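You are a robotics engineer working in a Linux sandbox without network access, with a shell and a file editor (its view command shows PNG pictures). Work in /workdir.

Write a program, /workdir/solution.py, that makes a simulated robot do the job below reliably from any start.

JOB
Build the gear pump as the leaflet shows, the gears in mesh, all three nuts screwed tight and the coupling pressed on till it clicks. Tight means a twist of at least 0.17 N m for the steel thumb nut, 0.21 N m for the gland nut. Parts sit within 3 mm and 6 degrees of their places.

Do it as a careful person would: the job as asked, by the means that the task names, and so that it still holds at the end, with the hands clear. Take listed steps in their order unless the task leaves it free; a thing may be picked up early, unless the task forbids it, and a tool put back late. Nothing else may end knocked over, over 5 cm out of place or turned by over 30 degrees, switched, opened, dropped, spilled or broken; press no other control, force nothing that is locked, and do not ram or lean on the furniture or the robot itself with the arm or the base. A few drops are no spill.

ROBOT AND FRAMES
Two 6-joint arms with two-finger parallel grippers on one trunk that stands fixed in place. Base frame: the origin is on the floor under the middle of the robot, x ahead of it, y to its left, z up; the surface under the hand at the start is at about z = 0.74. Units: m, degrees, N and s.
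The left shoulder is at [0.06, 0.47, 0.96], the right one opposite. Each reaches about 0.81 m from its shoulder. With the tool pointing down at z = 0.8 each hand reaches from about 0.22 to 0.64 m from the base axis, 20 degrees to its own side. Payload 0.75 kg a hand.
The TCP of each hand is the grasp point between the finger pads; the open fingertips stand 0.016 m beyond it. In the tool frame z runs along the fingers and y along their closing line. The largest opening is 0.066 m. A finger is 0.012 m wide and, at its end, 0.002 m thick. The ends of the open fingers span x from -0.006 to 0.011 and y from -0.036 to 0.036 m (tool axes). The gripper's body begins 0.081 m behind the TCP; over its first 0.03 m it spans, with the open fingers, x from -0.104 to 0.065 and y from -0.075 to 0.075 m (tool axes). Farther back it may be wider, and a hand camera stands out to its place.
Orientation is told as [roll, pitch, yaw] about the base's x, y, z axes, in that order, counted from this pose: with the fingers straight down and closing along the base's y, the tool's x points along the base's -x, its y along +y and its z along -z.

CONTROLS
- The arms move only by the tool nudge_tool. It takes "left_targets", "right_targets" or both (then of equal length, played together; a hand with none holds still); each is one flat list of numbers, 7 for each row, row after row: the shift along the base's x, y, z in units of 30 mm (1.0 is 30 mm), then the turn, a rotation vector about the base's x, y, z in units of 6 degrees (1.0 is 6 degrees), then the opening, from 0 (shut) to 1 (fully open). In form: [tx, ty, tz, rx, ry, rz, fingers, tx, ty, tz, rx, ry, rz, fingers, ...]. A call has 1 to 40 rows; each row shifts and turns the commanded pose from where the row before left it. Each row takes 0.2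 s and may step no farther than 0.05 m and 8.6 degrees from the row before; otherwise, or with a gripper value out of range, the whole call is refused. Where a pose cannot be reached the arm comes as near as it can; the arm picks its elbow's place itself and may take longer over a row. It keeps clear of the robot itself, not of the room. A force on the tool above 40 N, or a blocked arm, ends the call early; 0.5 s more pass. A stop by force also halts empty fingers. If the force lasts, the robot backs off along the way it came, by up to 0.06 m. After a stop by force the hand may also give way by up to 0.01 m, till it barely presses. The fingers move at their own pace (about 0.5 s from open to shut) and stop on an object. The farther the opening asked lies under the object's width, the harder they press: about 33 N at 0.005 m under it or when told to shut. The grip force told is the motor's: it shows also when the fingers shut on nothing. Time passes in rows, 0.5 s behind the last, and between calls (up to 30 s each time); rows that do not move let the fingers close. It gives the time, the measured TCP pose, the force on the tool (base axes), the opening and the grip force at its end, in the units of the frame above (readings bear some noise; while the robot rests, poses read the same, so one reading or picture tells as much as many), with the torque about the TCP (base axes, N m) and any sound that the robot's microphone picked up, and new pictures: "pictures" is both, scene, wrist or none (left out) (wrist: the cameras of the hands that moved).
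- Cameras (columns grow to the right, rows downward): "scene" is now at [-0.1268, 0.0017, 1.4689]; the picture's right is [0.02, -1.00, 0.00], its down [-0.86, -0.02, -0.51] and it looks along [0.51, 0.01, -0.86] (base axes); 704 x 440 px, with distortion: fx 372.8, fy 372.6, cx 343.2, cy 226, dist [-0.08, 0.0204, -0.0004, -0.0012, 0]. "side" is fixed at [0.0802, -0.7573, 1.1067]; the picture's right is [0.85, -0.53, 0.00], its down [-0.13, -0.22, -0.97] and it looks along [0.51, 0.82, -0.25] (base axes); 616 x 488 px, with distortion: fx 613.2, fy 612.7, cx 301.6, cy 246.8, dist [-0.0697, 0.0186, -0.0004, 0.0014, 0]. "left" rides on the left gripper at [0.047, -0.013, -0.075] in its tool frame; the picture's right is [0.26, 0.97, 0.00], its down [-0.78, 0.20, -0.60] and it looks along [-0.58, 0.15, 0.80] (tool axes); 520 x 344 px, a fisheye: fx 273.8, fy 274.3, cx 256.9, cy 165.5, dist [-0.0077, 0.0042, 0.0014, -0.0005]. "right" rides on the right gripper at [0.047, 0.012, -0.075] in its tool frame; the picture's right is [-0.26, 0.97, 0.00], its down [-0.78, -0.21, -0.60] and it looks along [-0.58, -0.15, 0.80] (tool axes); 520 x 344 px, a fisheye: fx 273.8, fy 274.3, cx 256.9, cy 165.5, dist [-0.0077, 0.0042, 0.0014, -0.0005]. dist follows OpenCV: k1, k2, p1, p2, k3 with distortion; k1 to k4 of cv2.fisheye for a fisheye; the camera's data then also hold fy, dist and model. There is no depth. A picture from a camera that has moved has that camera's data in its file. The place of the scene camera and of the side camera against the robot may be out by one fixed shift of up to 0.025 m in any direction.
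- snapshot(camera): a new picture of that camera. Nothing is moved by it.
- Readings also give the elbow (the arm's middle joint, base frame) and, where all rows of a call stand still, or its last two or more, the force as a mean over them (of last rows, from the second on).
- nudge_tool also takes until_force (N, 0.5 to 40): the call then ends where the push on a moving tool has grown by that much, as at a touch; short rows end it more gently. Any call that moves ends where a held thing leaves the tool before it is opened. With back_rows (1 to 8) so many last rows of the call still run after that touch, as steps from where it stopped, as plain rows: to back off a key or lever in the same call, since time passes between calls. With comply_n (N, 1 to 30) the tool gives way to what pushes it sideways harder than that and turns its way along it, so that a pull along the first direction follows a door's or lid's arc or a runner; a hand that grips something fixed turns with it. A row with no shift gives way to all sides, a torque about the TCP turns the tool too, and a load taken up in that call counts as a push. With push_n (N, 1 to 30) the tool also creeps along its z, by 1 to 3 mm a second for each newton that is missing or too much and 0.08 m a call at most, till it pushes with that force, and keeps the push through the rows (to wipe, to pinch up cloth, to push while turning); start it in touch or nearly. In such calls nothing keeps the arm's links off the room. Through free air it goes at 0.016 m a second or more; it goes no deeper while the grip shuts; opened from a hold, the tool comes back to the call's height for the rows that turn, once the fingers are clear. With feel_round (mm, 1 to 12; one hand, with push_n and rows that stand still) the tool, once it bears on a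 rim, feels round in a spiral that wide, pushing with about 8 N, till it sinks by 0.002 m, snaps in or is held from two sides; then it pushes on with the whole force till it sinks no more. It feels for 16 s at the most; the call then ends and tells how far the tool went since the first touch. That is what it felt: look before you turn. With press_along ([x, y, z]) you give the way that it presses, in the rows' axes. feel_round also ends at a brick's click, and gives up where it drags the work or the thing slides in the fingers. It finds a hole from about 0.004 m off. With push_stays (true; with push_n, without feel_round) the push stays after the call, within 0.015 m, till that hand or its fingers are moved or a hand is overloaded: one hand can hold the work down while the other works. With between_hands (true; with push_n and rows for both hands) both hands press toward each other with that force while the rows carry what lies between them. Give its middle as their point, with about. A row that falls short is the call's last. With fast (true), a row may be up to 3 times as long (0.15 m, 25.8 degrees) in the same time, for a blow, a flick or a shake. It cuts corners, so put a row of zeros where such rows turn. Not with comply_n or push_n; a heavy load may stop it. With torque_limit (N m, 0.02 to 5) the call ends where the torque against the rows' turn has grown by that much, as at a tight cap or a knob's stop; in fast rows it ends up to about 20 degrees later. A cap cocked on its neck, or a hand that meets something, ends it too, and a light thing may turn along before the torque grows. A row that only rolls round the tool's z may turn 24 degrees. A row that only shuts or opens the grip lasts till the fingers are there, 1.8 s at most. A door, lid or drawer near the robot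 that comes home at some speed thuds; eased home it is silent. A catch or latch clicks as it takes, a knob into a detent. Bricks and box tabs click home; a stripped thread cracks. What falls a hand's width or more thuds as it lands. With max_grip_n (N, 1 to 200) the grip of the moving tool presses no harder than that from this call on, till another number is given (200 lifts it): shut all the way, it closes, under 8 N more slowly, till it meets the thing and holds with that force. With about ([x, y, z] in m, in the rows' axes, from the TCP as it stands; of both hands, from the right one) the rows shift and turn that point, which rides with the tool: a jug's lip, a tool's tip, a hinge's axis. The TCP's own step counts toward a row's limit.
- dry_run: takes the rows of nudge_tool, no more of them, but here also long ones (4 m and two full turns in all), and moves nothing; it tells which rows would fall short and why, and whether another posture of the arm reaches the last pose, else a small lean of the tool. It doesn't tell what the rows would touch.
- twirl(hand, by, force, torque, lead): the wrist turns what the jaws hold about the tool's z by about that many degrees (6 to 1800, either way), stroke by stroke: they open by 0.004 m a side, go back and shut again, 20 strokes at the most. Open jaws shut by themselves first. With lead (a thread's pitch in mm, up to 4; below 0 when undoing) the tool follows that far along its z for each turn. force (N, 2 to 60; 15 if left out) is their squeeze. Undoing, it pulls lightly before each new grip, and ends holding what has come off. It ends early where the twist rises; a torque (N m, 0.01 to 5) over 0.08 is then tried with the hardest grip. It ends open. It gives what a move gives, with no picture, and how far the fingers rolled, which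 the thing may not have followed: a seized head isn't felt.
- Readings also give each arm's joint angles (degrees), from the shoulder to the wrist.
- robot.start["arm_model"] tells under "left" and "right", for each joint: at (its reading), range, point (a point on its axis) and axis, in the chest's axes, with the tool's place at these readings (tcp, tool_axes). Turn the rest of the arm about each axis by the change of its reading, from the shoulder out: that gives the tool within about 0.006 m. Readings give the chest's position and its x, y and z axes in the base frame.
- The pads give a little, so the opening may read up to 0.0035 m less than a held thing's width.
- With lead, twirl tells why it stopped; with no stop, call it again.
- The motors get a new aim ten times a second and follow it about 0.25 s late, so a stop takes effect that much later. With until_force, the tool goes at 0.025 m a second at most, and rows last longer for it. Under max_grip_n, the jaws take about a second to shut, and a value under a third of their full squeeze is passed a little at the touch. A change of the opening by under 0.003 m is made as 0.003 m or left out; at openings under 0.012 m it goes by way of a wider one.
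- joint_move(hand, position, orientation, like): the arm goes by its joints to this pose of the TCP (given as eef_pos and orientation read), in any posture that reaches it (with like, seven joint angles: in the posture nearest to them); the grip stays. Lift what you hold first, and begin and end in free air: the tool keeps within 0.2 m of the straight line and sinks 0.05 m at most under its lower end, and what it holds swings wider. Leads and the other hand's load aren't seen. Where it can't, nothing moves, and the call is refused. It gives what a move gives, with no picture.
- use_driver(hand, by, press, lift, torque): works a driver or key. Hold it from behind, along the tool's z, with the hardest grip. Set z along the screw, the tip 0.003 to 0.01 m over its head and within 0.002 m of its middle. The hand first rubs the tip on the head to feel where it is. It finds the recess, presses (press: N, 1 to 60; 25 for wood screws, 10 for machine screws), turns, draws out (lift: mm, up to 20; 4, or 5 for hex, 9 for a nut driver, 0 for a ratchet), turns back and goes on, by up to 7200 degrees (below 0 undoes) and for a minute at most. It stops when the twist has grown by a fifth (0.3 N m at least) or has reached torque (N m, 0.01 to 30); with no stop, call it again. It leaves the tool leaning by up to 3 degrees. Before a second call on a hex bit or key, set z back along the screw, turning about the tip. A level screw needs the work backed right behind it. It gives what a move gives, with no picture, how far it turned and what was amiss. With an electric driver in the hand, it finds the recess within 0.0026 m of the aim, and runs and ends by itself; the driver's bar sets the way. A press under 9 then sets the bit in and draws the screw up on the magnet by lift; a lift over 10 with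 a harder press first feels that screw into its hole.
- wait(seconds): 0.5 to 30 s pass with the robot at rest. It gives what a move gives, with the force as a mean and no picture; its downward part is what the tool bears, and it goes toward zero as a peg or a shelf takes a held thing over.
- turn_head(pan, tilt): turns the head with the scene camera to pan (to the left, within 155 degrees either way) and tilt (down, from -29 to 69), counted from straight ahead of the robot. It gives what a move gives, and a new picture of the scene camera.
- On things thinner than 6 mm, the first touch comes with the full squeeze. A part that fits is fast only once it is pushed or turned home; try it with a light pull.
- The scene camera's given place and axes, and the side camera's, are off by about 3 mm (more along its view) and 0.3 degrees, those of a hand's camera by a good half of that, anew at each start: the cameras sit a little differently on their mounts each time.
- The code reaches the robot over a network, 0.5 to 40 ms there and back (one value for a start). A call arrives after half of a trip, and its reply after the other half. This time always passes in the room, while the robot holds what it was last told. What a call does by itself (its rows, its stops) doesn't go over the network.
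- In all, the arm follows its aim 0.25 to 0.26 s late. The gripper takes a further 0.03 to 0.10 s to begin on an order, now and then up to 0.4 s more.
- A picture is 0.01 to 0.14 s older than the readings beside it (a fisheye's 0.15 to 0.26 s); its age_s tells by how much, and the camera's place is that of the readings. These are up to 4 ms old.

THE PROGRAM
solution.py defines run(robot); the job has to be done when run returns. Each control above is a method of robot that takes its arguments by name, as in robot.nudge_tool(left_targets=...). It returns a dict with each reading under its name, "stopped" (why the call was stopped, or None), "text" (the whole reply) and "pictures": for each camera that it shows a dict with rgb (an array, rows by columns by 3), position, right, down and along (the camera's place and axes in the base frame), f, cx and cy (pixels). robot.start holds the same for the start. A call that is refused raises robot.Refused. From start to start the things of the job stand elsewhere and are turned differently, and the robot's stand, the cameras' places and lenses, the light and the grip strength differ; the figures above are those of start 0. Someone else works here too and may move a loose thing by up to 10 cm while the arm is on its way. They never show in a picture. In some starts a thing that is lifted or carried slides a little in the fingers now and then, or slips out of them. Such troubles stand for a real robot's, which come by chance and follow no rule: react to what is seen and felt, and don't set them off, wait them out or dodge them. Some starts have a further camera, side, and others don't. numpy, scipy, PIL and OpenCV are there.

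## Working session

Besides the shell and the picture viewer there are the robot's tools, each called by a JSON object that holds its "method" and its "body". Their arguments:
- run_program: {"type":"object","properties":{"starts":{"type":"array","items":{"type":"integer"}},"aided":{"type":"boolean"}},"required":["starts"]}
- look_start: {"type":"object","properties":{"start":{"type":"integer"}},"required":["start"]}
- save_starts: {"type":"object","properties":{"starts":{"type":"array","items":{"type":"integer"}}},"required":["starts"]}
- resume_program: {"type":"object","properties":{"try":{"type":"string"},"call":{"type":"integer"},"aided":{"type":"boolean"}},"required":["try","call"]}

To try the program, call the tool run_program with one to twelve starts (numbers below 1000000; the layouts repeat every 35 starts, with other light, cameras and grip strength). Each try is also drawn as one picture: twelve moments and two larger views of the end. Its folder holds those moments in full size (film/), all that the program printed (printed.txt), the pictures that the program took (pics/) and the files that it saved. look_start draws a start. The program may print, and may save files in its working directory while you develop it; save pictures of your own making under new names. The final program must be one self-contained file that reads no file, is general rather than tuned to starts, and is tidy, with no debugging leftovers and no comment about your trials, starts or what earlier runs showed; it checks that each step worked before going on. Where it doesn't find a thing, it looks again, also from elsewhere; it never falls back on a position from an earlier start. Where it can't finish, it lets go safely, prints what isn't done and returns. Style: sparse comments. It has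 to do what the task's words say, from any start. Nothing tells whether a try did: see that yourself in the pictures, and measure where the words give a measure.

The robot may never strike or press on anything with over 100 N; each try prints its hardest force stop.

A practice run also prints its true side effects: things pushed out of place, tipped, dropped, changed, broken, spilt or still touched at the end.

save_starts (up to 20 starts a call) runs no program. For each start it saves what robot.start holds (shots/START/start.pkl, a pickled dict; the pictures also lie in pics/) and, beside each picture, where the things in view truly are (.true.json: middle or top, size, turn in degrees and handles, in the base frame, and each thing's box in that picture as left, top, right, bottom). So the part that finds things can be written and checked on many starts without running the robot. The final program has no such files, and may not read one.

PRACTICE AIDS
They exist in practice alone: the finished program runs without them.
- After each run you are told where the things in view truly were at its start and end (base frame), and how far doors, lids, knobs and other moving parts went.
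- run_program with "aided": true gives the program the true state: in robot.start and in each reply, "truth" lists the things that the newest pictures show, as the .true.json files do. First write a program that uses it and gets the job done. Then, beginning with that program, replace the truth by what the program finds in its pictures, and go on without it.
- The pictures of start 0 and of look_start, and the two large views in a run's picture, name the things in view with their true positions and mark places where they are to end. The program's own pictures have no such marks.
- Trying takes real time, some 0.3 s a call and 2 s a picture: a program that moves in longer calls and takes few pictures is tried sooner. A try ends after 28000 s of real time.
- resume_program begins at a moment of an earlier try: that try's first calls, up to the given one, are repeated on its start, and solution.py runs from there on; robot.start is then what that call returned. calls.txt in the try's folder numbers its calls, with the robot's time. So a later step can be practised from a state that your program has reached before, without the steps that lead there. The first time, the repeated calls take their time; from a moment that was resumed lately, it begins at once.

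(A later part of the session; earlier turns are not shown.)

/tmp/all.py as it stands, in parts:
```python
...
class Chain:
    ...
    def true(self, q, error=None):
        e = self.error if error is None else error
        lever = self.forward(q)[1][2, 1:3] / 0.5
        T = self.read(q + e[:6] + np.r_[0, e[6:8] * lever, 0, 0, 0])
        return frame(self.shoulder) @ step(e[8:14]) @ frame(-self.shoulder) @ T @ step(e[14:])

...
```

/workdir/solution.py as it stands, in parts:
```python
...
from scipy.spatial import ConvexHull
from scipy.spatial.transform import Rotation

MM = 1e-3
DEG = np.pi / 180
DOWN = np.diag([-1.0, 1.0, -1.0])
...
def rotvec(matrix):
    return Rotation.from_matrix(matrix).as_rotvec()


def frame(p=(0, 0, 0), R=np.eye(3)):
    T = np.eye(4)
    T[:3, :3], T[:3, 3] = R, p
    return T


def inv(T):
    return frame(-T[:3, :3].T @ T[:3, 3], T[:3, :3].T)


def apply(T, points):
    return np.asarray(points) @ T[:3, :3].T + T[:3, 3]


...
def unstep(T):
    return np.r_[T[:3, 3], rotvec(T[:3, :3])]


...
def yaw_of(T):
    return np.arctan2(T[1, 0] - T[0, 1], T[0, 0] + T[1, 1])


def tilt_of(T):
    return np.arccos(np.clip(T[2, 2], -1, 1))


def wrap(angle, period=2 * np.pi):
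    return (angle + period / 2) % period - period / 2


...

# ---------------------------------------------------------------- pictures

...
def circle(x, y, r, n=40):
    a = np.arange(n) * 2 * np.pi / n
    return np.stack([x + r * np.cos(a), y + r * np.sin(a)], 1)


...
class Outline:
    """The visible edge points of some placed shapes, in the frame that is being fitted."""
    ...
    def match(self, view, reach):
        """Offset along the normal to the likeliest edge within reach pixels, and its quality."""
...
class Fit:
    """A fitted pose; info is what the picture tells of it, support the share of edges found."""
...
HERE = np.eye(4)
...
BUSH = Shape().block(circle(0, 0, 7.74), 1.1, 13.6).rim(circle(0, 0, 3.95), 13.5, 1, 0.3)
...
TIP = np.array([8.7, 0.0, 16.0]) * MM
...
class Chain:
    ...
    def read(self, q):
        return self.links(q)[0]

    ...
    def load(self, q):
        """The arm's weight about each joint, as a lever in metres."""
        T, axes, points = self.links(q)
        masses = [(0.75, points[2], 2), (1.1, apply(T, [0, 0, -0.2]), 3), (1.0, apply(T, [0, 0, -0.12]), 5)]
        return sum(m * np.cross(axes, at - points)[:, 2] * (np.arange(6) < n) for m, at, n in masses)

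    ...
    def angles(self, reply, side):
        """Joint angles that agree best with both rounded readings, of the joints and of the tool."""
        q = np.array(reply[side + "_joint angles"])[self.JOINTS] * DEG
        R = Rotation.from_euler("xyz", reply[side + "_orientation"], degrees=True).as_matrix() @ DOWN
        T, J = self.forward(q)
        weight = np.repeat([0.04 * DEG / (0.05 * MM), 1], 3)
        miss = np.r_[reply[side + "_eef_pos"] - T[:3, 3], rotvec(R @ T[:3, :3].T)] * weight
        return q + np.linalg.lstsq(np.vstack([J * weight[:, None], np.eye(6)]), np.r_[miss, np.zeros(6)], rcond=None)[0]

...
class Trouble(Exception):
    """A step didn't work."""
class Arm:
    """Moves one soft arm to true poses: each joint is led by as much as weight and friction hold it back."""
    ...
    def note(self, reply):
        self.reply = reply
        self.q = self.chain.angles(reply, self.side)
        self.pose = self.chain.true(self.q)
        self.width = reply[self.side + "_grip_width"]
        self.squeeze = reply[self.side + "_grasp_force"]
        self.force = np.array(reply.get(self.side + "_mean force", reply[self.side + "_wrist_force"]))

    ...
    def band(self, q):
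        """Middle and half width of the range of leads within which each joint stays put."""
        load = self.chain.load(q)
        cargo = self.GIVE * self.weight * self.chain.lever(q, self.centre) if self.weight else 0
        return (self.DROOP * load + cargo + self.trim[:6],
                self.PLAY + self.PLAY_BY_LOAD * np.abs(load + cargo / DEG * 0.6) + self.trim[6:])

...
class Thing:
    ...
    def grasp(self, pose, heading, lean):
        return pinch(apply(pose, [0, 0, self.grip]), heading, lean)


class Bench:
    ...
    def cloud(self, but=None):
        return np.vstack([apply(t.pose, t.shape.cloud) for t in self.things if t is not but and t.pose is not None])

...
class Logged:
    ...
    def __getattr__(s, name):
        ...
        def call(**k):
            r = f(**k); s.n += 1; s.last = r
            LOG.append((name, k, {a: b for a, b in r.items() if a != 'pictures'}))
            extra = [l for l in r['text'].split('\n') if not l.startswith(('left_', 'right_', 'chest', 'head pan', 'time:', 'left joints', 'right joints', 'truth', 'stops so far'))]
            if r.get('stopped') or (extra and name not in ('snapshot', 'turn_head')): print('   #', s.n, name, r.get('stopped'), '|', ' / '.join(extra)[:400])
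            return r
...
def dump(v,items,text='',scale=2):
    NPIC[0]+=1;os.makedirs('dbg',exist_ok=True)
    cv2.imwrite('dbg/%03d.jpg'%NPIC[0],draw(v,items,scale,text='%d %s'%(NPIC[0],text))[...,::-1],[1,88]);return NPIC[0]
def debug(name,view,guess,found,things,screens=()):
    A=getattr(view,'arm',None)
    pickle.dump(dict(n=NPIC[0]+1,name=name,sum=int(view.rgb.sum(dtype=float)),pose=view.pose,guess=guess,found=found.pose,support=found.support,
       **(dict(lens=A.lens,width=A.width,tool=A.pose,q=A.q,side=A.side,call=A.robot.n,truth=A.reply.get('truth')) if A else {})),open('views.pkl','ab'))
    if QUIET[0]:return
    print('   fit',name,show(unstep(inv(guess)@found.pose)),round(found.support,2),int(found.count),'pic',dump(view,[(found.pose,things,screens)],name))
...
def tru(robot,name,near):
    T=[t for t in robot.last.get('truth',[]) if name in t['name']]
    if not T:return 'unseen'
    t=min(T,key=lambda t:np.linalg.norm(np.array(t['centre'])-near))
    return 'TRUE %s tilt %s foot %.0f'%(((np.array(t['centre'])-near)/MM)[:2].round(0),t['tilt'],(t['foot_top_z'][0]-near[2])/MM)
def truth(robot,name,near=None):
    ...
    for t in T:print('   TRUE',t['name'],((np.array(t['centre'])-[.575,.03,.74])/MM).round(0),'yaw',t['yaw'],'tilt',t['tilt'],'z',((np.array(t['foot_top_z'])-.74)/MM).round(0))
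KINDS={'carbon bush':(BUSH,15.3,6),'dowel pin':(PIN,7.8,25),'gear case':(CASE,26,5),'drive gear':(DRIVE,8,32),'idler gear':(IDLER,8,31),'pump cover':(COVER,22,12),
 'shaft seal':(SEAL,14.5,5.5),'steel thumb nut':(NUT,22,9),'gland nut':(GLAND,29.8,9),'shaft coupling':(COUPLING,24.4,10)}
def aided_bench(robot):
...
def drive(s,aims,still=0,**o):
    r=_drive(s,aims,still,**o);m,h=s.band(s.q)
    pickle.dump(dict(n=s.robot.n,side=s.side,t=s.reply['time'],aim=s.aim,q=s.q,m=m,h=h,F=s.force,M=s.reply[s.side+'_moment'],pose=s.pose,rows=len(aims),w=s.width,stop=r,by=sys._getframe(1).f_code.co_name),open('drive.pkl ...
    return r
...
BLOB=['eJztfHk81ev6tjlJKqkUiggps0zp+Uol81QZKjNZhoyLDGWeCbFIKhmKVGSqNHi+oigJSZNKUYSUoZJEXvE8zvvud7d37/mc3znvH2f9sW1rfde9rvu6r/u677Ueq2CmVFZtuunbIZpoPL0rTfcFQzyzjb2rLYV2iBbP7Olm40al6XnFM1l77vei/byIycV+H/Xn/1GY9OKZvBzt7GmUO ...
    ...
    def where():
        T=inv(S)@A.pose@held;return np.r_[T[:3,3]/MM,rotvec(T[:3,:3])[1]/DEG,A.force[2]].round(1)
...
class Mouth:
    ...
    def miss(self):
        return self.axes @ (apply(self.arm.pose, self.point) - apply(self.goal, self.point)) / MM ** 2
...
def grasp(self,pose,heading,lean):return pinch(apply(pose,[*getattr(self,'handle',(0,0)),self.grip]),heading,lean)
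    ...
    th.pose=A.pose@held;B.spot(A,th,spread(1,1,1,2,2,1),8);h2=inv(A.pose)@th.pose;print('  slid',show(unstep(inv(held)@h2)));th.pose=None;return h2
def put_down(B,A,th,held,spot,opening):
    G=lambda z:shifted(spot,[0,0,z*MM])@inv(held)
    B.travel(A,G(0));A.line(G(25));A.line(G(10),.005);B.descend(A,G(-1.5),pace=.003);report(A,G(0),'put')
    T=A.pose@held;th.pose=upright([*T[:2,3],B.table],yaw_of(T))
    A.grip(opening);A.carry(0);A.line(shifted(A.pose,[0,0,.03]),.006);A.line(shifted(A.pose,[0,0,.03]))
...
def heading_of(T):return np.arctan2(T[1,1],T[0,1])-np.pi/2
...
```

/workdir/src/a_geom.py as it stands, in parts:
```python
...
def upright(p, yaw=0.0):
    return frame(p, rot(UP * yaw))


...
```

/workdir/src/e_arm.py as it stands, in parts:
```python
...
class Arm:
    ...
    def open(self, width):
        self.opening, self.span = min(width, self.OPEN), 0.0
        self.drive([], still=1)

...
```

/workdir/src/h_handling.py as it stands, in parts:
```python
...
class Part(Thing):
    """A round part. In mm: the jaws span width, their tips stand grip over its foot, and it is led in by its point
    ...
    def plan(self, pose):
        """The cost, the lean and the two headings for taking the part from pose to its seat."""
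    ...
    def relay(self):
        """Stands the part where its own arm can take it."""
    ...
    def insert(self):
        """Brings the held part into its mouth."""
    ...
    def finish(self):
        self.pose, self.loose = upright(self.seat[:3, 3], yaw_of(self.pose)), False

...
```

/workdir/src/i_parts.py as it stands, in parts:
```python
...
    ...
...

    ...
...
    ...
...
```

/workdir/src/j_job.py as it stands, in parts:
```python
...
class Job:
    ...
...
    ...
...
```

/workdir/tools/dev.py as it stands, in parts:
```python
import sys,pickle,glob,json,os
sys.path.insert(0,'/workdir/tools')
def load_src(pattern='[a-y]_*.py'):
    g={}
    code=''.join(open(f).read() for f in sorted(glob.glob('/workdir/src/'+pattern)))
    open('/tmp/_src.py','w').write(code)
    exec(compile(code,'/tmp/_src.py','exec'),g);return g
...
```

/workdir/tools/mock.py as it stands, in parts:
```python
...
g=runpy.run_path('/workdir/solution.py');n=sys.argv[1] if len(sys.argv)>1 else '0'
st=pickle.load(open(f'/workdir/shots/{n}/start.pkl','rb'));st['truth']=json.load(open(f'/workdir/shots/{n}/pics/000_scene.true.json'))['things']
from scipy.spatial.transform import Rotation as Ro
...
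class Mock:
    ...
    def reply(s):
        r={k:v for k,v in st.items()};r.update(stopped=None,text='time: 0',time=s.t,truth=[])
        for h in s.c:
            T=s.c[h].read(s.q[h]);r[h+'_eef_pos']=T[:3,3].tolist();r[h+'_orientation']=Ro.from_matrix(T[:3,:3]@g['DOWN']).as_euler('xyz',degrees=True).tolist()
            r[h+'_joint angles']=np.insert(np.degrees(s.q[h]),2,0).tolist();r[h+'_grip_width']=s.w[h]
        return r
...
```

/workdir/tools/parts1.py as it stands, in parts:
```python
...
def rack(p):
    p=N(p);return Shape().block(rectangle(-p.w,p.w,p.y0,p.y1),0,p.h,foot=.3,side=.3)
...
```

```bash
    name, shape, grip = "drive gear", DRIVE, 32


class IdlerGear(Gear):
    name, shape, grip, period = "idler gear", IDLER, 31, 36 * DEG

    def mount(self):
        drive = next(t for t in self.bench.things if isinstance(t, DriveGear))
        self.seat = upright(self.seat[:3, 3], 2 * yaw_of(self.bench.jig.pose) + 18 * DEG - yaw_of(drive.pose))
        super().mount()

    def mouth(self, attempt=0):
        """Turns a tooth toward a gap of the drive gear, and later beside that."""
        yaw = yaw_of(super().mouth().place)
        yaw += wrap(yaw_of(self.seat) - yaw, self.period) + (0, 0, 7, -7, 14, -14)[attempt] * DEG
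        return Mouth(self, upright(self.seat[:3, 3] + UP * self.drop * MM, yaw), self.heading)


class Plate(Part):
    """A heavy part, taken by one of its grasps: a handle and a heading against the part's yaw."""

    tints, spin, lean_at, reach = ["grey"], 1.0, 45 * DEG, 0.565

    def pick_out(self, sight, known):
        fits = [fit(sight.view, pose @ upright([0, 0, 0], a), spread(3, 3, 0.5, 0.2, 0.2, 4), [(self.shape, HERE)], search=2, reach=2)
                for score, pose in sight.search(CASE, self.tints, yaws(6), known)[:2] if score > 0.15 for a in (0, np.pi)]
        found = max(fits, key=lambda f: f.support, default=Fit(None))
        return upright([*found.pose[:2, 3], TABLE], yaw_of(found.pose)) if found.support > 0.5 else None

    def tool(self, pose):
        return self.grasp(pose, yaw_of(pose) + self.turn * DEG, self.lean_at)

    def room(self, pose, cloud):
        tool = self.tool(pose)
        return strain(self.arm, tool) < np.inf and hand((self.width + self.opening) * MM).clearance(tool, cloud) > 2 * MM

    def liftable(self, pose, cloud):
        self.handle, self.turn = self.grasps[0]
        return np.linalg.norm((self.tool(pose)[:3, 3] - self.arm.chain.shoulder)[:2]) < self.reach and self.room(pose, cloud)

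    def fetch(self):
        bench = self.bench
        bench.refresh()
        for _ in range(3):
            if self.pose is None:
                bench.seek(self)
            view = bench.overlook(self.arm, self.pose[:3, 3])
            if not bench.spot(view, self, [self.pose, self.pose @ upright([0, 0, 0], np.pi)]):
                self.pose = None
                continue
            for thing in bench.things:
                if thing.loose and thing.pose is not None and 0 < np.linalg.norm(thing.pose[:3, 3] - self.pose[:3, 3]) < 0.16:
                    bench.spot(view, thing)
            if self.liftable(self.pose, bench.cloud(self)):
                self.take(self.arm, yaw_of(self.pose) + self.turn * DEG, self.lean_at, self.opening)
                return self.lift()
            self.drag(self.way_in())
        raise Trouble(f"the {self.name} can't be lifted")

    def way_in(self):
        """The shortest clear way over the table to a pose from which the part can be lifted."""
        cloud, start, yaw = self.bench.cloud(self), self.pose[:3, 3], yaw_of(self.pose)
        tree, rim = cKDTree(cloud[:, :2]), self.shape.cloud[np.abs(self.shape.cloud[:, 2] - 5 * MM) < 3.5 * MM]
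        least = min(6 * MM, tree.query(apply(self.pose, rim)[:, :2])[0].min() - MM)
        usable = [g for g in self.grasps if self.choose(g) and self.room(self.pose, cloud)]
        goals = [(np.linalg.norm(spot - start[:2]) + 0.05 * abs(turn), spot, turn)
                 for spot in self.bench.free_spots(self, 0.035) for turn in np.arange(-60, 61, 15) * DEG]
        for _, spot, turn in sorted(goals, key=lambda g: g[0]):
            shift = np.r_[spot, TABLE] - start
            way = [upright(start + shift * t, yaw + turn * t)
                   for t in np.linspace(0, 1, int(np.linalg.norm(shift) / 0.006 + abs(turn) / (4 * DEG)) + 2)[1:]]
            inside = shifted(way[-1], 0.012 * unit((way[-1][:3, 3] - self.arm.chain.shoulder) * [1, 1, 0]))
            if (self.liftable(inside, cloud) and self.liftable(way[-1], cloud)
                    and all(tree.query(apply(pose, rim)[:, :2])[0].min() > least for pose in way)):
                for grasp in usable:
                    if self.choose(grasp) and all(self.room(pose, cloud) for pose in way[::-3]):
                        return way
        raise Trouble(f"there's no way to draw the {self.name} nearer")

    def choose(self, grasp):
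        self.handle, self.turn = grasp
        return True

    def drag(self, way):
        arm, before = self.arm, self.pose
        self.take(arm, yaw_of(self.pose) + self.turn * DEG, self.lean_at, self.opening)
        arm.carry(0.6 * self.weight, apply(self.held, UP * 0.008))
        for k in range(0, len(way), 6):
            arm.follow([pose @ inv(self.held) for pose in way[k:k + 6]], free=False)
        self.release(upright([*self.where()[:2, 3], TABLE], yaw_of(self.where())), self.opening - 4)
        self.doubt = 3.0

    def note_grip(self):
        self.doubt = 2.0
        self.bench.spot(self.arm.look(), self)
        self.held = inv(self.arm.pose) @ self.pose

    def centred(self, held):
        return held

    def mouth(self, attempt=0):
        return Mouth(self, shifted(self.seat, UP * self.drop * MM))

    def put_on(self):
        self.insert()
        self.release(self.seat, self.gap)

    def finish(self):
        self.pose, self.loose, self.exact = self.seat, False, True


class Case(Plate):
    name, shape, width, grip, weight, opening, gap = "gear case", CASE, 42.0, 2.5, 4.5, 16.0, 10.0
    grasps = [((0, y), turn) for turn in (0, 180) for y in (-46, 46)]
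    lead, drop, short = (0, -STUD[1], 0), 38, 4.0

    def insert(self):
        """Hooks the near end on its stud, then swings the far end over the other."""
        arm, mouth = self.arm, self.mouth()
        mouth.tilt = self.seat[:3, 0] * 4 * DEG
        self.travel(mouth.at(-7, 0, 45))
        self.hover(mouth, -7, 0, 28, pace=0.015)
        self.hover(mouth, -5.6, 0, 16, pace=0.006)
        if not (mouth.rake(0) and mouth.miss()[2] < -2.5 or mouth.peck()):
            raise Trouble("the case doesn't find the near stud")

        def far_end():
            relative = inv(mouth.place) @ self.where()
            return apply(relative, np.multiply(self.lead, -MM))[2] / MM, yaw_of(relative)

        x, y, _ = mouth.miss()
        arm.follow([mouth.at(x, y, -6, tilt=t) for t in np.linspace(1, -0.25, 7)[1:]], free=False)
        for swing in (1, -1, 2, -2, 3, -3):
            if far_end()[0] > -2.5:
                arm.follow([mouth.at(x, y, -6, tilt=-0.25, yaw=a) for a in np.linspace(far_end()[1], swing * DEG, 6)[1:]], free=False)
        if far_end()[0] > -2.5:
            raise Trouble("the case doesn't find the far stud")
        for z in (-12, -20, -30, -40):
            arm.line(mouth.at(*mouth.miss()[:2], z, tilt=0, yaw=far_end()[1]), 0.002, free=False)


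class Cover(Plate):
    name, shape, width, grip, weight, opening, gap = "cover", COVER, 22.0, 12, 5.5, 18.0, 8.0
    grasps = [(BORE, turn) for turn in (45, 35, 60, 75, 90, 110, 135, -45, -90, -135)]
    lead, drop = (*BORE, 0), 54

    def insert(self):
        """The drive shaft gives way to a rake, so the cover is set down on it straight."""
        mouth = self.mouth()
        self.bench.travel(self.arm, mouth.at(-6, 0, 33), 0.048)
        self.hover(mouth, -4, 0, 20, pace=0.006)
        self.hover(mouth, -3, 0, 9)
        if not mouth.peck():
            raise Trouble("the cover doesn't find the shaft")
        for z in (-9, -16, -23, -29, -34, -39, -44, -50, -56):
            self.arm.line(mouth.at(*0.7 * mouth.miss()[:2], z), 0.002, free=False)


class Seal(Part):
    name, shape, tints, width, grip, weight, leans = "seal", SEAL, ["green"], 14.5, 5.5, 0.05, (38,)
    drop, depth, enough, gap, play = 35, 32, 20, 9.0, 3.0


class Nut(Part):
    """A nut that is stood on its thread and then turned down stroke by stroke."""

    gap = 8.0

    def sweep(self):
        """The widest range of headings through which the hand can turn the nut."""
        arm, cloud = self.arm, self.bench.cloud(self)
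        headings = bearing(self.seat[:3, 3] - arm.chain.shoulder) + np.arange(-55, 56, 5) * DEG

        def clear(heading, height):
            tool = self.grasp(shifted(self.seat, UP * height * MM), heading, self.lean)
            q = arm.chain.posture(tool)
            return (q is not None and q[2] > 44 * DEG and q[4] > 20 * DEG
                    and hand((self.width + self.gap) * MM).clearance(tool, cloud) > 1.5 * MM)

        labels, n = ndimage.label([clear(h, 0) and clear(h, self.thread) for h in headings])
        if not n:
            raise Trouble(f"there's no room to turn the {self.name}")
        return headings[labels == 1 + np.bincount(labels)[1:].argmax()][[-1, 0]]

    def finish(self):
        arm, self.loose, self.lean = self.arm, False, self.leans[0] * DEG
        first, last = self.sweep()
        height, free, tight = np.clip((self.pose[2, 3] - self.seat[2, 3]) / MM, 0, self.thread + 1), [], []
        advance = self.pitch * (first - last) / (2 * np.pi)

        def arc(start, end, z0, z1):
            return [self.grasp(shifted(self.seat, UP * (z0 + (z1 - z0) * t) * MM), start + (end - start) * t, self.lean)
                    for t in np.linspace(0, 1, int(abs(end - start) / (7.8 * DEG)) + 2)[1:]]

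        def approach():
            arm.open((self.width + self.gap) * MM)
            tool = self.grasp(shifted(self.seat, UP * height * MM), first, self.lean)
            self.bench.travel(arm, tool)
            arm.line(shifted(tool, UP * 0.02), 0.01)
            arm.line(tool, 0.004)

        approach()
        for stroke in range(int(self.thread / advance * 1.5) + 16):
            try:
                arm.shut(self.width * MM)
                arm.follow(arc(heading_of(arm.pose), last, height - 0.3, height - 1), free=False)
                twist = arm.twist - np.median(free or [0.08])
                stuck = twist > 0.12 and height < 1.5
                if stuck:
                    tight.append(twist)
                else:
                    free.append(arm.twist)
                    height = max(0, height - advance)
                arm.open((self.width + self.gap) * MM)
                if stroke % 4 == 3 or stuck:
                    seen = self.height(arm.look(), self.thread + 3)
                    height = height if seen is None else max(0, seen)
                if len(tight) >= 5 and np.sort(tight)[-3] > self.torque + 0.03 or len(tight) >= 12:
                    break
                arm.follow(arc(last, first, height, height))
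                if stroke % 4 == 3:
                    arm.jump(arm.q)
            except Trouble as trouble:
                print(f"{self.name}: {trouble}")
                approach()
        arm.rise(0.012, 0.008, 0.025)
        if max(tight, default=0) < self.torque:
            raise Trouble(f"the {self.name} isn't tight")
        super().finish()


class ThumbNut(Nut):
    name, shape, tints, width, grip, weight = "thumb nut", NUT, ["grey"], 22.0, 7, 0.5
    drop, depth, enough, thread, play, pitch, torque = 12, 7, 3, 6, 8.0, 1.0, 0.17

    def __init__(self, bench, arm, seat):
        super().__init__(bench, arm, seat)
        self.leans = (38 if arm is bench.left else 42,)


class GlandNut(Nut):
    name, shape, tints, width, grip, weight, leans = "gland nut", GLAND, ["brass"], 29.8, 9, 0.8, (40,)
    drop, depth, enough, short, thread, play, pitch, torque = 22, 20, 14, 1.5, 4, 6.0, 1.5, 0.21


class Coupling(Part):
    name, shape, tints, width, grip, weight, leans = "coupling", COUPLING, ["orange"], 24.4, 9, 0.2, (40,)
    drop, depth, enough, gap = 13, 4, 1.5, 12.0

    def put_on(self):
        arm, mouth = self.arm, self.insert()
        arm.clicked = False
        for push in (4, 8, 12, 15, 18, 21, 24, 27):
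            arm.push, z = push, mouth.miss()[2]
            arm.follow([mouth.at(0, 0, z - k) for k in (1, 2, 3)], free=False)
            if arm.clicked:
                break
        arm.push = 0.0
        arm.follow([mouth.at(0, 0, mouth.miss()[2])], free=False)
        if not arm.clicked:
            raise Trouble("the coupling doesn't click")
        self.release(upright(self.seat[:3, 3], yaw_of(self.where())), self.gap)
E
cat > src/j_job.py <<'E'


# ---------------------------------------------------------------- the job

class Job:
    """The leaflet's steps, in their order."""

    def __init__(self, robot):
        self.bench, self.todo = Bench(robot), None

    def prepare(self):
        bench, left, right = self.bench, self.bench.left, self.bench.right
        sight = bench.find_fixtures()
        self.todo = [Bush(bench, left, (0, -BORE[1], 28)), Bush(bench, left, (0, BORE[1], 28)),
                     Pin(bench, left, (DOWEL[0], -DOWEL[1], 28), (0, -82.5, 2)),
                     Pin(bench, left, (*DOWEL, 28), (0, -34.5, 2)),
                     Case(bench, right, (0, 0, BODY_TOP)),
                     DriveGear(bench, left, (*BORE, 30), (0, 79.5, 4)),
                     IdlerGear(bench, left, (0, -BORE[1], 30), (0, 19.5, 4)),
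                     Cover(bench, right, (0, 0, CASE_TOP)),
                     ThumbNut(bench, right, (0, -STUD[1], COVER_TOP)), ThumbNut(bench, left, (*STUD, COVER_TOP)),
                     Seal(bench, left, (*BORE, 77)), GlandNut(bench, left, (*BORE, 75)), Coupling(bench, left, (*BORE, 99))]
        bench.survey(sight, [part for part in self.todo if part.loose])
        bench.board = sight.board(bench.placed())
        bench.calibrate(right)
        bench.calibrate(left)
        self.see_rack()

    def see_rack(self):
        bench, racked = self.bench, [part for part in self.todo if isinstance(part, Racked)]
        for turn in (10, 30, -10):
            view = bench.overlook(bench.left, bench.rack.pose[:3, 3], turn, 15, 0.2)
            found = fit(view, bench.rack.pose, spread(6, 6, 0.7, 0.2, 0.2, 2),
                        [(RACK, HERE)] + [(part.shape, part.slot) for part in racked], search=24, tries=5)
            if found.support > 0.35:
                bench.rack.pose = found.pose
                for part in racked:
                    part.pose, part.doubt = found.pose @ part.slot, 1.0
                if all([part.find_teeth(view) for part in racked if isinstance(part, Gear)]):
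                    return
        raise Trouble("the gears aren't seen in the rack")

    def share_out(self, part):
        """Of two like parts, gives the next step the one that is easier to take."""
        for twin in self.todo[1:]:
            if type(twin) is type(part) and part.loose and twin.pose is not None:
                def cost(pose):
                    far = np.linalg.norm(pose[:3, 3] - part.arm.chain.shoulder) - np.linalg.norm(pose[:3, 3] - twin.arm.chain.shoulder)
                    return min(part.plan(pose)[0], 100) + 100 * far

                if part.pose is None or cost(twin.pose) < cost(part.pose):
                    part.pose, part.doubt, twin.pose, twin.doubt = twin.pose, twin.doubt, part.pose, part.doubt

    def build(self):
        if self.todo is None:
            self.prepare()
        while self.todo:
            self.share_out(self.todo[0])
            self.todo[0].mount()
            self.todo.pop(0)

    def leave(self):
        for part in self.todo or ():
            if part.held is not None:
                try:
                    part.set_aside()
                except Trouble:
                    part.release(None, part.gap)
        self.bench.park(self.bench.left)
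        self.bench.park(self.bench.right)


def run(robot):
    job = Job(robot)
    for stage in (job.build, job.leave):
        try:
            stage()
        except (Trouble, robot.Refused) as trouble:
            print(f"stopped: {trouble}")
    if job.todo is None or job.todo:
        print("not done:", ", ".join(part.name for part in job.todo) if job.todo else "the whole pump")
    else:
        print("the pump is built")
E
python3 - <<'E'
def sub(f,a,b,n=1):
    s=open(f).read();assert a in s,(f,a);open(f,'w').write(s.replace(a,b,n))
sub('/workdir/src/f_plan.py','def strain(','''@functools.lru_cache(maxsize=None)
def hand(width):
    return Hand(width)


def strain(''')
sub('/workdir/src/a_geom.py','import re\n','import functools\nimport re\n')
E
cat src/*.py > /tmp/all.py; python3 -m py_compile /tmp/all.py; wc /tmp/all.py
```

```text
 1813 10285 84667 /tmp/all.pybash: git: command not found
bash: git: command not found
```

```bash
cd /workdir && wc -l src/*.py; ls src_old; cat > tools/hooks.py <<'E'


# ======== dev hooks (never part of the final file)
import pickle, os, sys, io, builtins, traceback
np.set_printoptions(precision=2, suppress=True, linewidth=220)
def show(v6): return (np.asarray(v6) / np.repeat([MM, DEG], 3)).round(1)
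class G: robot=None; job=None; fits=[]; npic=0; pics=True; stop=None; last={}
def log(*a):
    with open('log.txt','a') as f: builtins.print(*a,file=f)
def print(*a):
    log('!! #%d'%G.robot.n,*a); builtins.print('#%d'%G.robot.n,*a)
class Logged:
    def __init__(s, robot):
        s.r = robot; s.start = robot.start; s.Refused = robot.Refused; s.n = 0; s.last = robot.start
    def __getattr__(s, name):
        f = getattr(s.r, name)
        def call(**k):
            try: r = f(**k)
            except s.Refused as e:
                log('   #',s.n,name,'REFUSED',e); raise
            s.n += 1; s.last = r
            extra = [l for l in r['text'].split('\n') if not l.startswith(('left_', 'right_', 'chest', 'head pan', 'time:', 'left joints', 'right joints', 'truth', 'stops so far'))]
            if r.get('stopped') or (extra and name not in ('snapshot', 'turn_head')): log('   #', s.n, name, '|', ' / '.join(extra)[:300])
            if r.get('pictures') and r.get('truth') is not None: pickle.dump((s.n,r['truth']),open('truth.pkl','ab'))
            return r
        return call
def bright(v): return (255*(v.rgb/max(120,np.percentile(v.rgb,98))).clip(0,1)**.7).astype(np.uint8)
def draw(v,items,scale=2,text=''):
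    im=bright(v); im[v.free==0]=(im[v.free==0]*[.8,.8,1]).astype(np.uint8)
    im=cv2.resize(im,None,fx=scale,fy=scale,interpolation=cv2.INTER_CUBIC)
    for pose,things,screens in items:
        o=Outline(v,inv(v.pose)@pose,things,[(s,inv(pose)@p) for s,p in screens])
        if not len(o):continue
        off,q=o.match(v,1.5)
        for u,a,b in zip(o.uv,off,q):
            p=(u+.5)*scale-.5
            cv2.circle(im,(int(p[0]*16),int(p[1]*16)),12,(0,255,0) if abs(a)<.8 and b>.4 else (255,0,0),-1,cv2.LINE_AA,4)
    cv2.putText(im,text,(3,14),0,.5,(255,255,0),1,cv2.LINE_AA)
    return im
SHAPES={k:v for k,v in globals().items() if isinstance(v,Shape)}
def shape_name(s): return next((k for k,v in SHAPES.items() if v is s),'?')
_fit=fit
def fit(view,guess,cov,things,screens=(),*a,**k):
    f=_fit(view,guess,cov,things,screens,*a,**k); G.fits.append((view,view.pose.copy(),guess,things,screens,f)); del G.fits[:-40]; return f
def shown(tag,pick=None,extra=''):
    if not G.fits: return log('   ',tag,extra)
    view,vp,guess,things,screens,f=pick or max(G.fits,key=lambda r:r[5].count*r[5].support)
    G.npic+=1; os.makedirs('dbg',exist_ok=True); now,view.pose=view.pose,vp; A=getattr(view,'arm',None)
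    cv2.imwrite('dbg/%03d.jpg'%G.npic,draw(view,[(f.pose,things,screens)],text='%d #%d %s %.2f'%(G.npic,G.robot.n,tag,f.support))[...,::-1],[1,85]); view.pose=now
    pickle.dump(dict(n=G.npic,call=G.robot.n,name=tag,sum=int(view.rgb.sum(dtype=float)),pose=vp,guess=guess,found=f.pose,support=f.support,count=f.count,
       things=[(shape_name(s),p) for s,p in things],screens=[(shape_name(s),p) for s,p in screens],**(A or {})),open('views.pkl','ab'))
    log('    fit #%d'%G.robot.n,tag,show(unstep(inv(G.fits[0][2])@f.pose)),'%.2f %d pic %d'%(f.support,f.count,G.npic),extra)
TRUE={'bush':'carbon bush','cover':'pump cover','thumb nut':'steel thumb nut','seal':'shaft seal','coupling':'shaft coupling'}
def tru(part):
    if not hasattr(part,'name') or G.robot.last.get('truth') is None: return ''
    T=[t for t in G.robot.last['truth'] if t['name']==TRUE.get(part.name,part.name)]
    if not T: return 'TRUE unseen'
    W=frame([.575,.03,.74])@inv(part.bench.jig.pose); P=W@(part.where() if part.where() is not None else part.seat)
    t=min(T,key=lambda t:np.linalg.norm(np.array(t['centre'])-P[:3,3])); mid=apply(P,[0,0,part.shape.cloud[:,2].max()/2])
    return 'TRUE at %s foot %.0f tilt %s yaw %s | mine-true %s'%(((np.array(t['centre'])-[.575,.03,0])[:2]/MM).round(0),(t['foot_top_z'][0]-.74)/MM,t['tilt'],t['yaw'],((mid-t['centre'])/MM).round(1))
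def after(cls,name):
    def deco(g):
        f=cls.__dict__[name]
        def w(s,*a,**k):
            G.fits=[]; r=f(s,*a,**k); g(s,r,*a,**k); return r
        setattr(cls,name,w)
    return deco
@after(Arm,'look')
def _(s,v): v.arm=dict(lens=s.lens,width=s.width,tool=s.pose,q=s.q,side=s.side)
@after(Bench,'see_jig')
def _(s,r,arm,view): shown('jig',G.fits[-1],'ok' if r else 'NO')
@after(Bench,'spot')
def _(s,r,view,thing,*a,**k): shown('spot '+thing.name,None,('ok ' if r else 'NO ')+tru(thing))
@after(Part,'review')
def _(s,r,view): shown('held '+s.name,G.fits[1] if G.fits[1][5].support>G.fits[0][5].support+.1 else G.fits[0],'near %.2f far %.2f lean %.1f '%(G.fits[0][5].support,G.fits[1][5].support,tilt_of(inv(s.held)@frame(R=DOWN))/DEG)+tru(s))
@after(Part,'height')
def _(s,r,*a): shown('height '+s.name,max(G.fits,key=lambda r:r[5].support*r[5].count/(r[5].count+10)),'-> %s '%(r if r is None else round(r,1))+tru(s))
@after(Bush,'height')
def _(s,r,view,*a):
    if not G.fits: G.fits=[(view,view.pose,s.seat,[(BUSH,HERE)],(),Fit(s.seat))]; shown('shade',None,'-> %s '%r+tru(s))
@after(Bench,'find_fixtures')
def _(s,r): shown('fixtures',None,'jig %s rack %s shift %s'%(show(unstep(s.jig.pose)),show(unstep(s.rack.pose)),s.eye_shift/MM))
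@after(Bench,'survey')
def _(s,r,sight,parts):
    for p in parts: log('    survey #%d'%G.robot.n,p.name,None if p.pose is None else show(unstep(p.pose))[[0,1,5]],tru(p))
@after(Job,'see_rack')
def _(s,r): log('    rack',show(unstep(inv(s.bench.jig.pose)@s.bench.rack.pose)),'teeth',[round(wrap(yaw_of(p.pose),36*DEG)/DEG,1) for p in s.todo if isinstance(p,Gear)])
@after(Arm,'shut')
def _(s,r,span): pass
G.mouth=None
def before(cls,name):
    def deco(g):
        f=cls.__dict__[name]
        def w(s,*a,**k): g(s,*a,**k); return f(s,*a,**k)
        setattr(cls,name,w)
    return deco
@after(Mouth,'__init__')
def _(s,r,*a): G.mouth=s
@before(Part,'take')
def _(s,arm,heading,lean,*a): log('  take #%d'%G.robot.n,s.name,arm.side,'heading %.0f lean %.0f'%(heading/DEG,lean/DEG),'put',s.heading and round(s.heading/DEG),show(unstep(s.pose))[[0,1,5]])
@before(Part,'note_grip')
def _(s):
    A=s.carrier; log('  shut #%d'%G.robot.n,((A.pose[:3,3]-s.grasp(s.pose,heading_of(A.pose),tilt_of(A.pose@frame(R=DOWN)))[:3,3])/MM).round(1),'w %.1f'%(A.width/MM),A.reply[A.side+'_grasp_force'])
for _n in('relay','put_down','insert','release','set_aside'):
    before(Part,_n)(lambda s,*a,_n=_n,**k:log('  %s #%d'%(_n,G.robot.n),s.name))
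@before(Plate,'drag')
def _(s,way): log('  drag',s.name,s.handle,s.turn,show(unstep(s.pose))[[0,1,5]],'->',show(unstep(way[-1]))[[0,1,5]])
@after(Nut,'sweep')
def _(s,r): log('  sweep',r/DEG)
@after(Bench,'refresh')
def _(s,r): pass
_drive=Arm.drive
def drive(s,aims,still=0,**o):
    try: _drive(s,aims,still,**o)
    finally:
        m,h=s.band(s.q); f=sys._getframe(1); names=[]
        while f and len(names)<9: names.append(f.f_code.co_name); f=f.f_back
        by=[n for n in names if n not in('w','track','follow','drive','<lambda>')]
        pickle.dump(dict(n=G.robot.n,side=s.side,t=s.reply['time'],aim=s.aim,q=s.q,m=m,h=h,F=s.force,M=s.reply[s.side+'_moment'],pose=s.pose,rows=len(aims),w=s.width,stop=s.reply['stopped'],by='/'.join(by[:2]),weight=s.weight),open('drive.pkl','ab'))
        M=G.mouth
        if len(aims) and M is not None and M.part.held is not None and M.arm is s and M.miss()[2]<35 and np.abs(M.miss()[:2]).max()<20:
            log('      #%d %-14s'%(G.robot.n,'/'.join(by[:2])),M.miss().round(1),(rotvec(M.part.where()[:3,:3]@M.place[:3,:3].T)@M.axes.T/DEG).round(1),'F',s.force.round(0))
        elif len(aims) and by[0]=='finish' and s.span:
            p=G.job.todo[0]; log('      #%d stroke t%.0f'%(G.robot.n,s.reply['time']),((apply(s.pose,TIP)-p.seat[:3,3])/MM).round(1),'h %.1f'%(heading_of(s.pose)/DEG),'F',s.force.round(0),'M',s.reply[s.side+'_moment'],'w %.1f'%(s.width/MM))
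Arm.drive=drive
def persistent(o):
    if isinstance(o,Logged): return 'robot'
    if isinstance(o,Shape): return 'S'+shape_name(o)
    if isinstance(o,type) and globals().get(o.__name__) is o and o.__name__ not in('Rotation',): return 'C'+o.__name__
    if isinstance(o,dict) and 'stopped' in o and 'text' in o or o is G.robot.start: return 'reply'
class Saver(pickle.Pickler):
    def persistent_id(s,o): return persistent(o)
    def reducer_override(s,o):
        if persistent(type(o)): return blank,(type(o),),o.__dict__
        return NotImplemented
import copyreg
blank=copyreg.__newobj__
class Loader(pickle.Unpickler):
    def persistent_load(s,k): return G.robot if k=='robot' else G.robot.start if k=='reply' else globals()[k[1:]]
def save_state(name):
    os.makedirs('states',exist_ok=True)
    with open('states/%04d_%s.pkl'%(G.robot.n,name.replace(' ','_')),'wb') as f: Saver(f,4).dump((G.robot.n,G.npic,G.job))
class Enough(Exception): pass
@before(Part,'mount')
def _(s):
    log('STEP',s.name,'#%d t%.0f'%(G.robot.n,G.robot.last['time'])); G.mouth=None
    if G.job.todo[0] is s: save_state(s.name)
    if G.stop==s.name: raise Trouble('dev stop')
_init=Job.__init__
def init(s,robot):
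    G.job=s
    if 'BLOB' not in globals(): return _init(s,robot)
    import base64,zlib
    jobs=[Loader(io.BytesIO(zlib.decompress(base64.b64decode(b)))).load() for b in BLOB]
    robot.n,G.npic,job=min(jobs,key=lambda j:sum(np.abs(a.q/DEG-np.delete(robot.start[a.side+'_joint angles'],2)).sum() for a in(j[2].bench.left,j[2].bench.right)))
    s.__dict__.update(job.__dict__)
    for a in(s.bench.left,s.bench.right): a.note(robot.start); a.lost=True
Job.__init__=init
_run=run
def run(robot):
    G.robot=Logged(robot)
    try: _run(G.robot)
    except Exception: log(traceback.format_exc()); raise
    log('END #%d t%.0f'%(G.robot.n,G.robot.last['time']))
E
cat > mk.sh <<'E'
#!/bin/sh
# dev build; "./mk.sh final" leaves the hooks out
if [ "$1" = final ]; then cat src/[a-y]_*.py > solution.py; else cat src/[a-y]_*.py tools/hooks.py "$@" > solution.py; fi
python3 -m py_compile solution.py
E
cat > tools/blob.py <<'E'
import sys,zlib,base64
print('BLOB=',[base64.b64encode(zlib.compress(open(f,'rb').read(),9)).decode() for f in sys.argv[1:]])
E
./mk.sh; echo ok
```

```text
  100 src/a_geom.py
  251 src/b_vision.py
  104 src/c_models.py
   77 src/c_survey.py
  110 src/d_chain.py
  193 src/e_arm.py
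   64 src/f_plan.py
  185 src/g_bench.py
  330 src/h_handling.py
  316 src/i_parts.py
   83 src/j_job.py
 1813 total
a_geom.py
b_vision.py
c_models.py
d_chain.py
e_arm.py
f_plan.py
g_work.py
ok
```

```bash
cd /workdir && cat > tools/plancheck.py <<'E'
import sys;sys.path.insert(0,'/workdir/tools')
import dev,time,json,pickle
g=dev.load_src();globals().update({k:v for k,v in g.items() if not k.startswith('__')})
np.set_printoptions(precision=2,suppress=True,linewidth=220)
TRUE={'bush':'carbon bush','cover':'pump cover','thumb nut':'steel thumb nut','seal':'shaft seal','coupling':'shaft coupling'}
class R:
    Refused=KeyError
def one(n,move=0,verbose=False):
    r=R();r.start=pickle.load(open(f'/workdir/shots/{n}/start.pkl','rb'));T=json.load(open(f'/workdir/shots/{n}/pics/000_scene.true.json'))['things']
    job=Job(r);B=job.bench;B.jig.pose=upright([.575,.03,.74]);B.rack.pose=upright([.585,.2845,.74])
    class S:
        def board(s,k):return np.array([[.665+.2*z,y,TABLE+z] for y in np.arange(-.02,.36,.006) for z in np.arange(0,.27,.01)])
    B.find_fixtures=lambda:S();B.survey=B.calibrate=B.refresh=lambda *a:None;job.see_rack=lambda:None
    job.prepare();T=list(T);out=[]
    for p in job.todo:
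        t=next((t for t in T if t['name']==TRUE.get(p.name,p.name)),None)
        if p.loose:
            if t is None:print(n,'no truth',p.name);return
            T.remove(t);p.pose=upright([*t['centre'][:2],.74],(t['yaw']+90)*DEG)
        elif isinstance(p,Gear):p.pose=p.pose@upright([0,0,0],-7*DEG)
    while job.todo:
        p=job.todo[0];t0=time.time();job.share_out(p);s=p.name[:5]
        try:
            if isinstance(p,Plate):
                if not p.liftable(p.pose,B.cloud(p)):
                    w=p.way_in();s+=' drag%d,%d g%d'%(np.linalg.norm(w[-1][:3,3]-p.pose[:3,3])/MM,(yaw_of(w[-1])-yaw_of(p.pose))/DEG,p.turn)
                p.pose=p.seat;p.finish()
            else:
                if isinstance(p,IdlerGear):p.seat=upright(p.seat[:3,3],(n*7%36)*DEG)
                if p.plan(p.pose)[0]==np.inf and p.loose:
                    def take(arm,h,lean):p.carrier=arm
                    def put(spot,h,lean):p.pose=upright([*spot,TABLE])
                    p.take,p.lift,p.put_down=take,lambda:None,put;p.relay();s+=' relay %s %s'%(p.carrier.side[0],p.pose[:2,3])
                c,lean,h1,h2=p.plan(p.pose)
                s+=' %.1f'%c+(' l%d t%d p%d'%(round(lean/DEG),h1/DEG,h2/DEG) if c<np.inf and verbose else '')
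                if isinstance(p,Nut):p.lean=lean;s+=' sw%s'%(p.sweep()/DEG).round() if verbose else ''
                p.pose=p.seat;Part.finish(p)
        except Trouble as e:s+=' FAIL %s'%e;p.pose=p.seat;p.loose=False
        dt=time.time()-t0
        out.append(s+(' [%.0fs]'%dt if dt>4 else ''));job.todo.pop(0)
    print(n,' | '.join(out),flush=True)
for n in sys.argv[1:]:one(int(n),verbose=len(sys.argv)<5)
E
time python3 tools/plancheck.py 0 1
```

```text
0 bush 7.3 l42 t-119 p-29 | bush 6.1 l42 t-121 p-11 | dowel 5.1 l42 t8 p-45 | dowel 2.8 l34 t43 p-49 | gear  | drive 2.6 l38 t-83 p-55 | idler 6.5 l45 t59 p-5 | cover drag108,0 g45 | thumb 0.5 l42 t121 p60 sw[76.  6.] | thumb 0.4 l38 t-125 p-12 sw[ 13. -87.] | seal 2.5 l38 t-107 p-35 | gland relay r [0.34 0.  ] 0.3 l40 t-131 p-59 sw[  0. -80.] | coupl 0.3 l40 t-101 p-27
1 bush 7.3 l42 t-115 p-29 | bush 6.1 l42 t37 p-11 | dowel 5.1 l42 t8 p-45 | dowel 2.8 l34 t43 p-49 | gear  | drive 2.6 l38 t-83 p-55 | idler 6.6 l45 t-91 p-5 | cover drag93,0 g45 | thumb 0.5 l42 t118 p60 sw[76.  6.] | thumb 0.6 l38 t-64 p-12 sw[ 13. -87.] | seal 2.5 l38 t-94 p-35 | gland relay r [0.34 0.  ] 0.3 l40 t-131 p-59 sw[  0. -80.] | coupl 0.3 l40 t-93 p-27
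real	0m29.000s
user	0m28.438s
sys	0m0.251s
```

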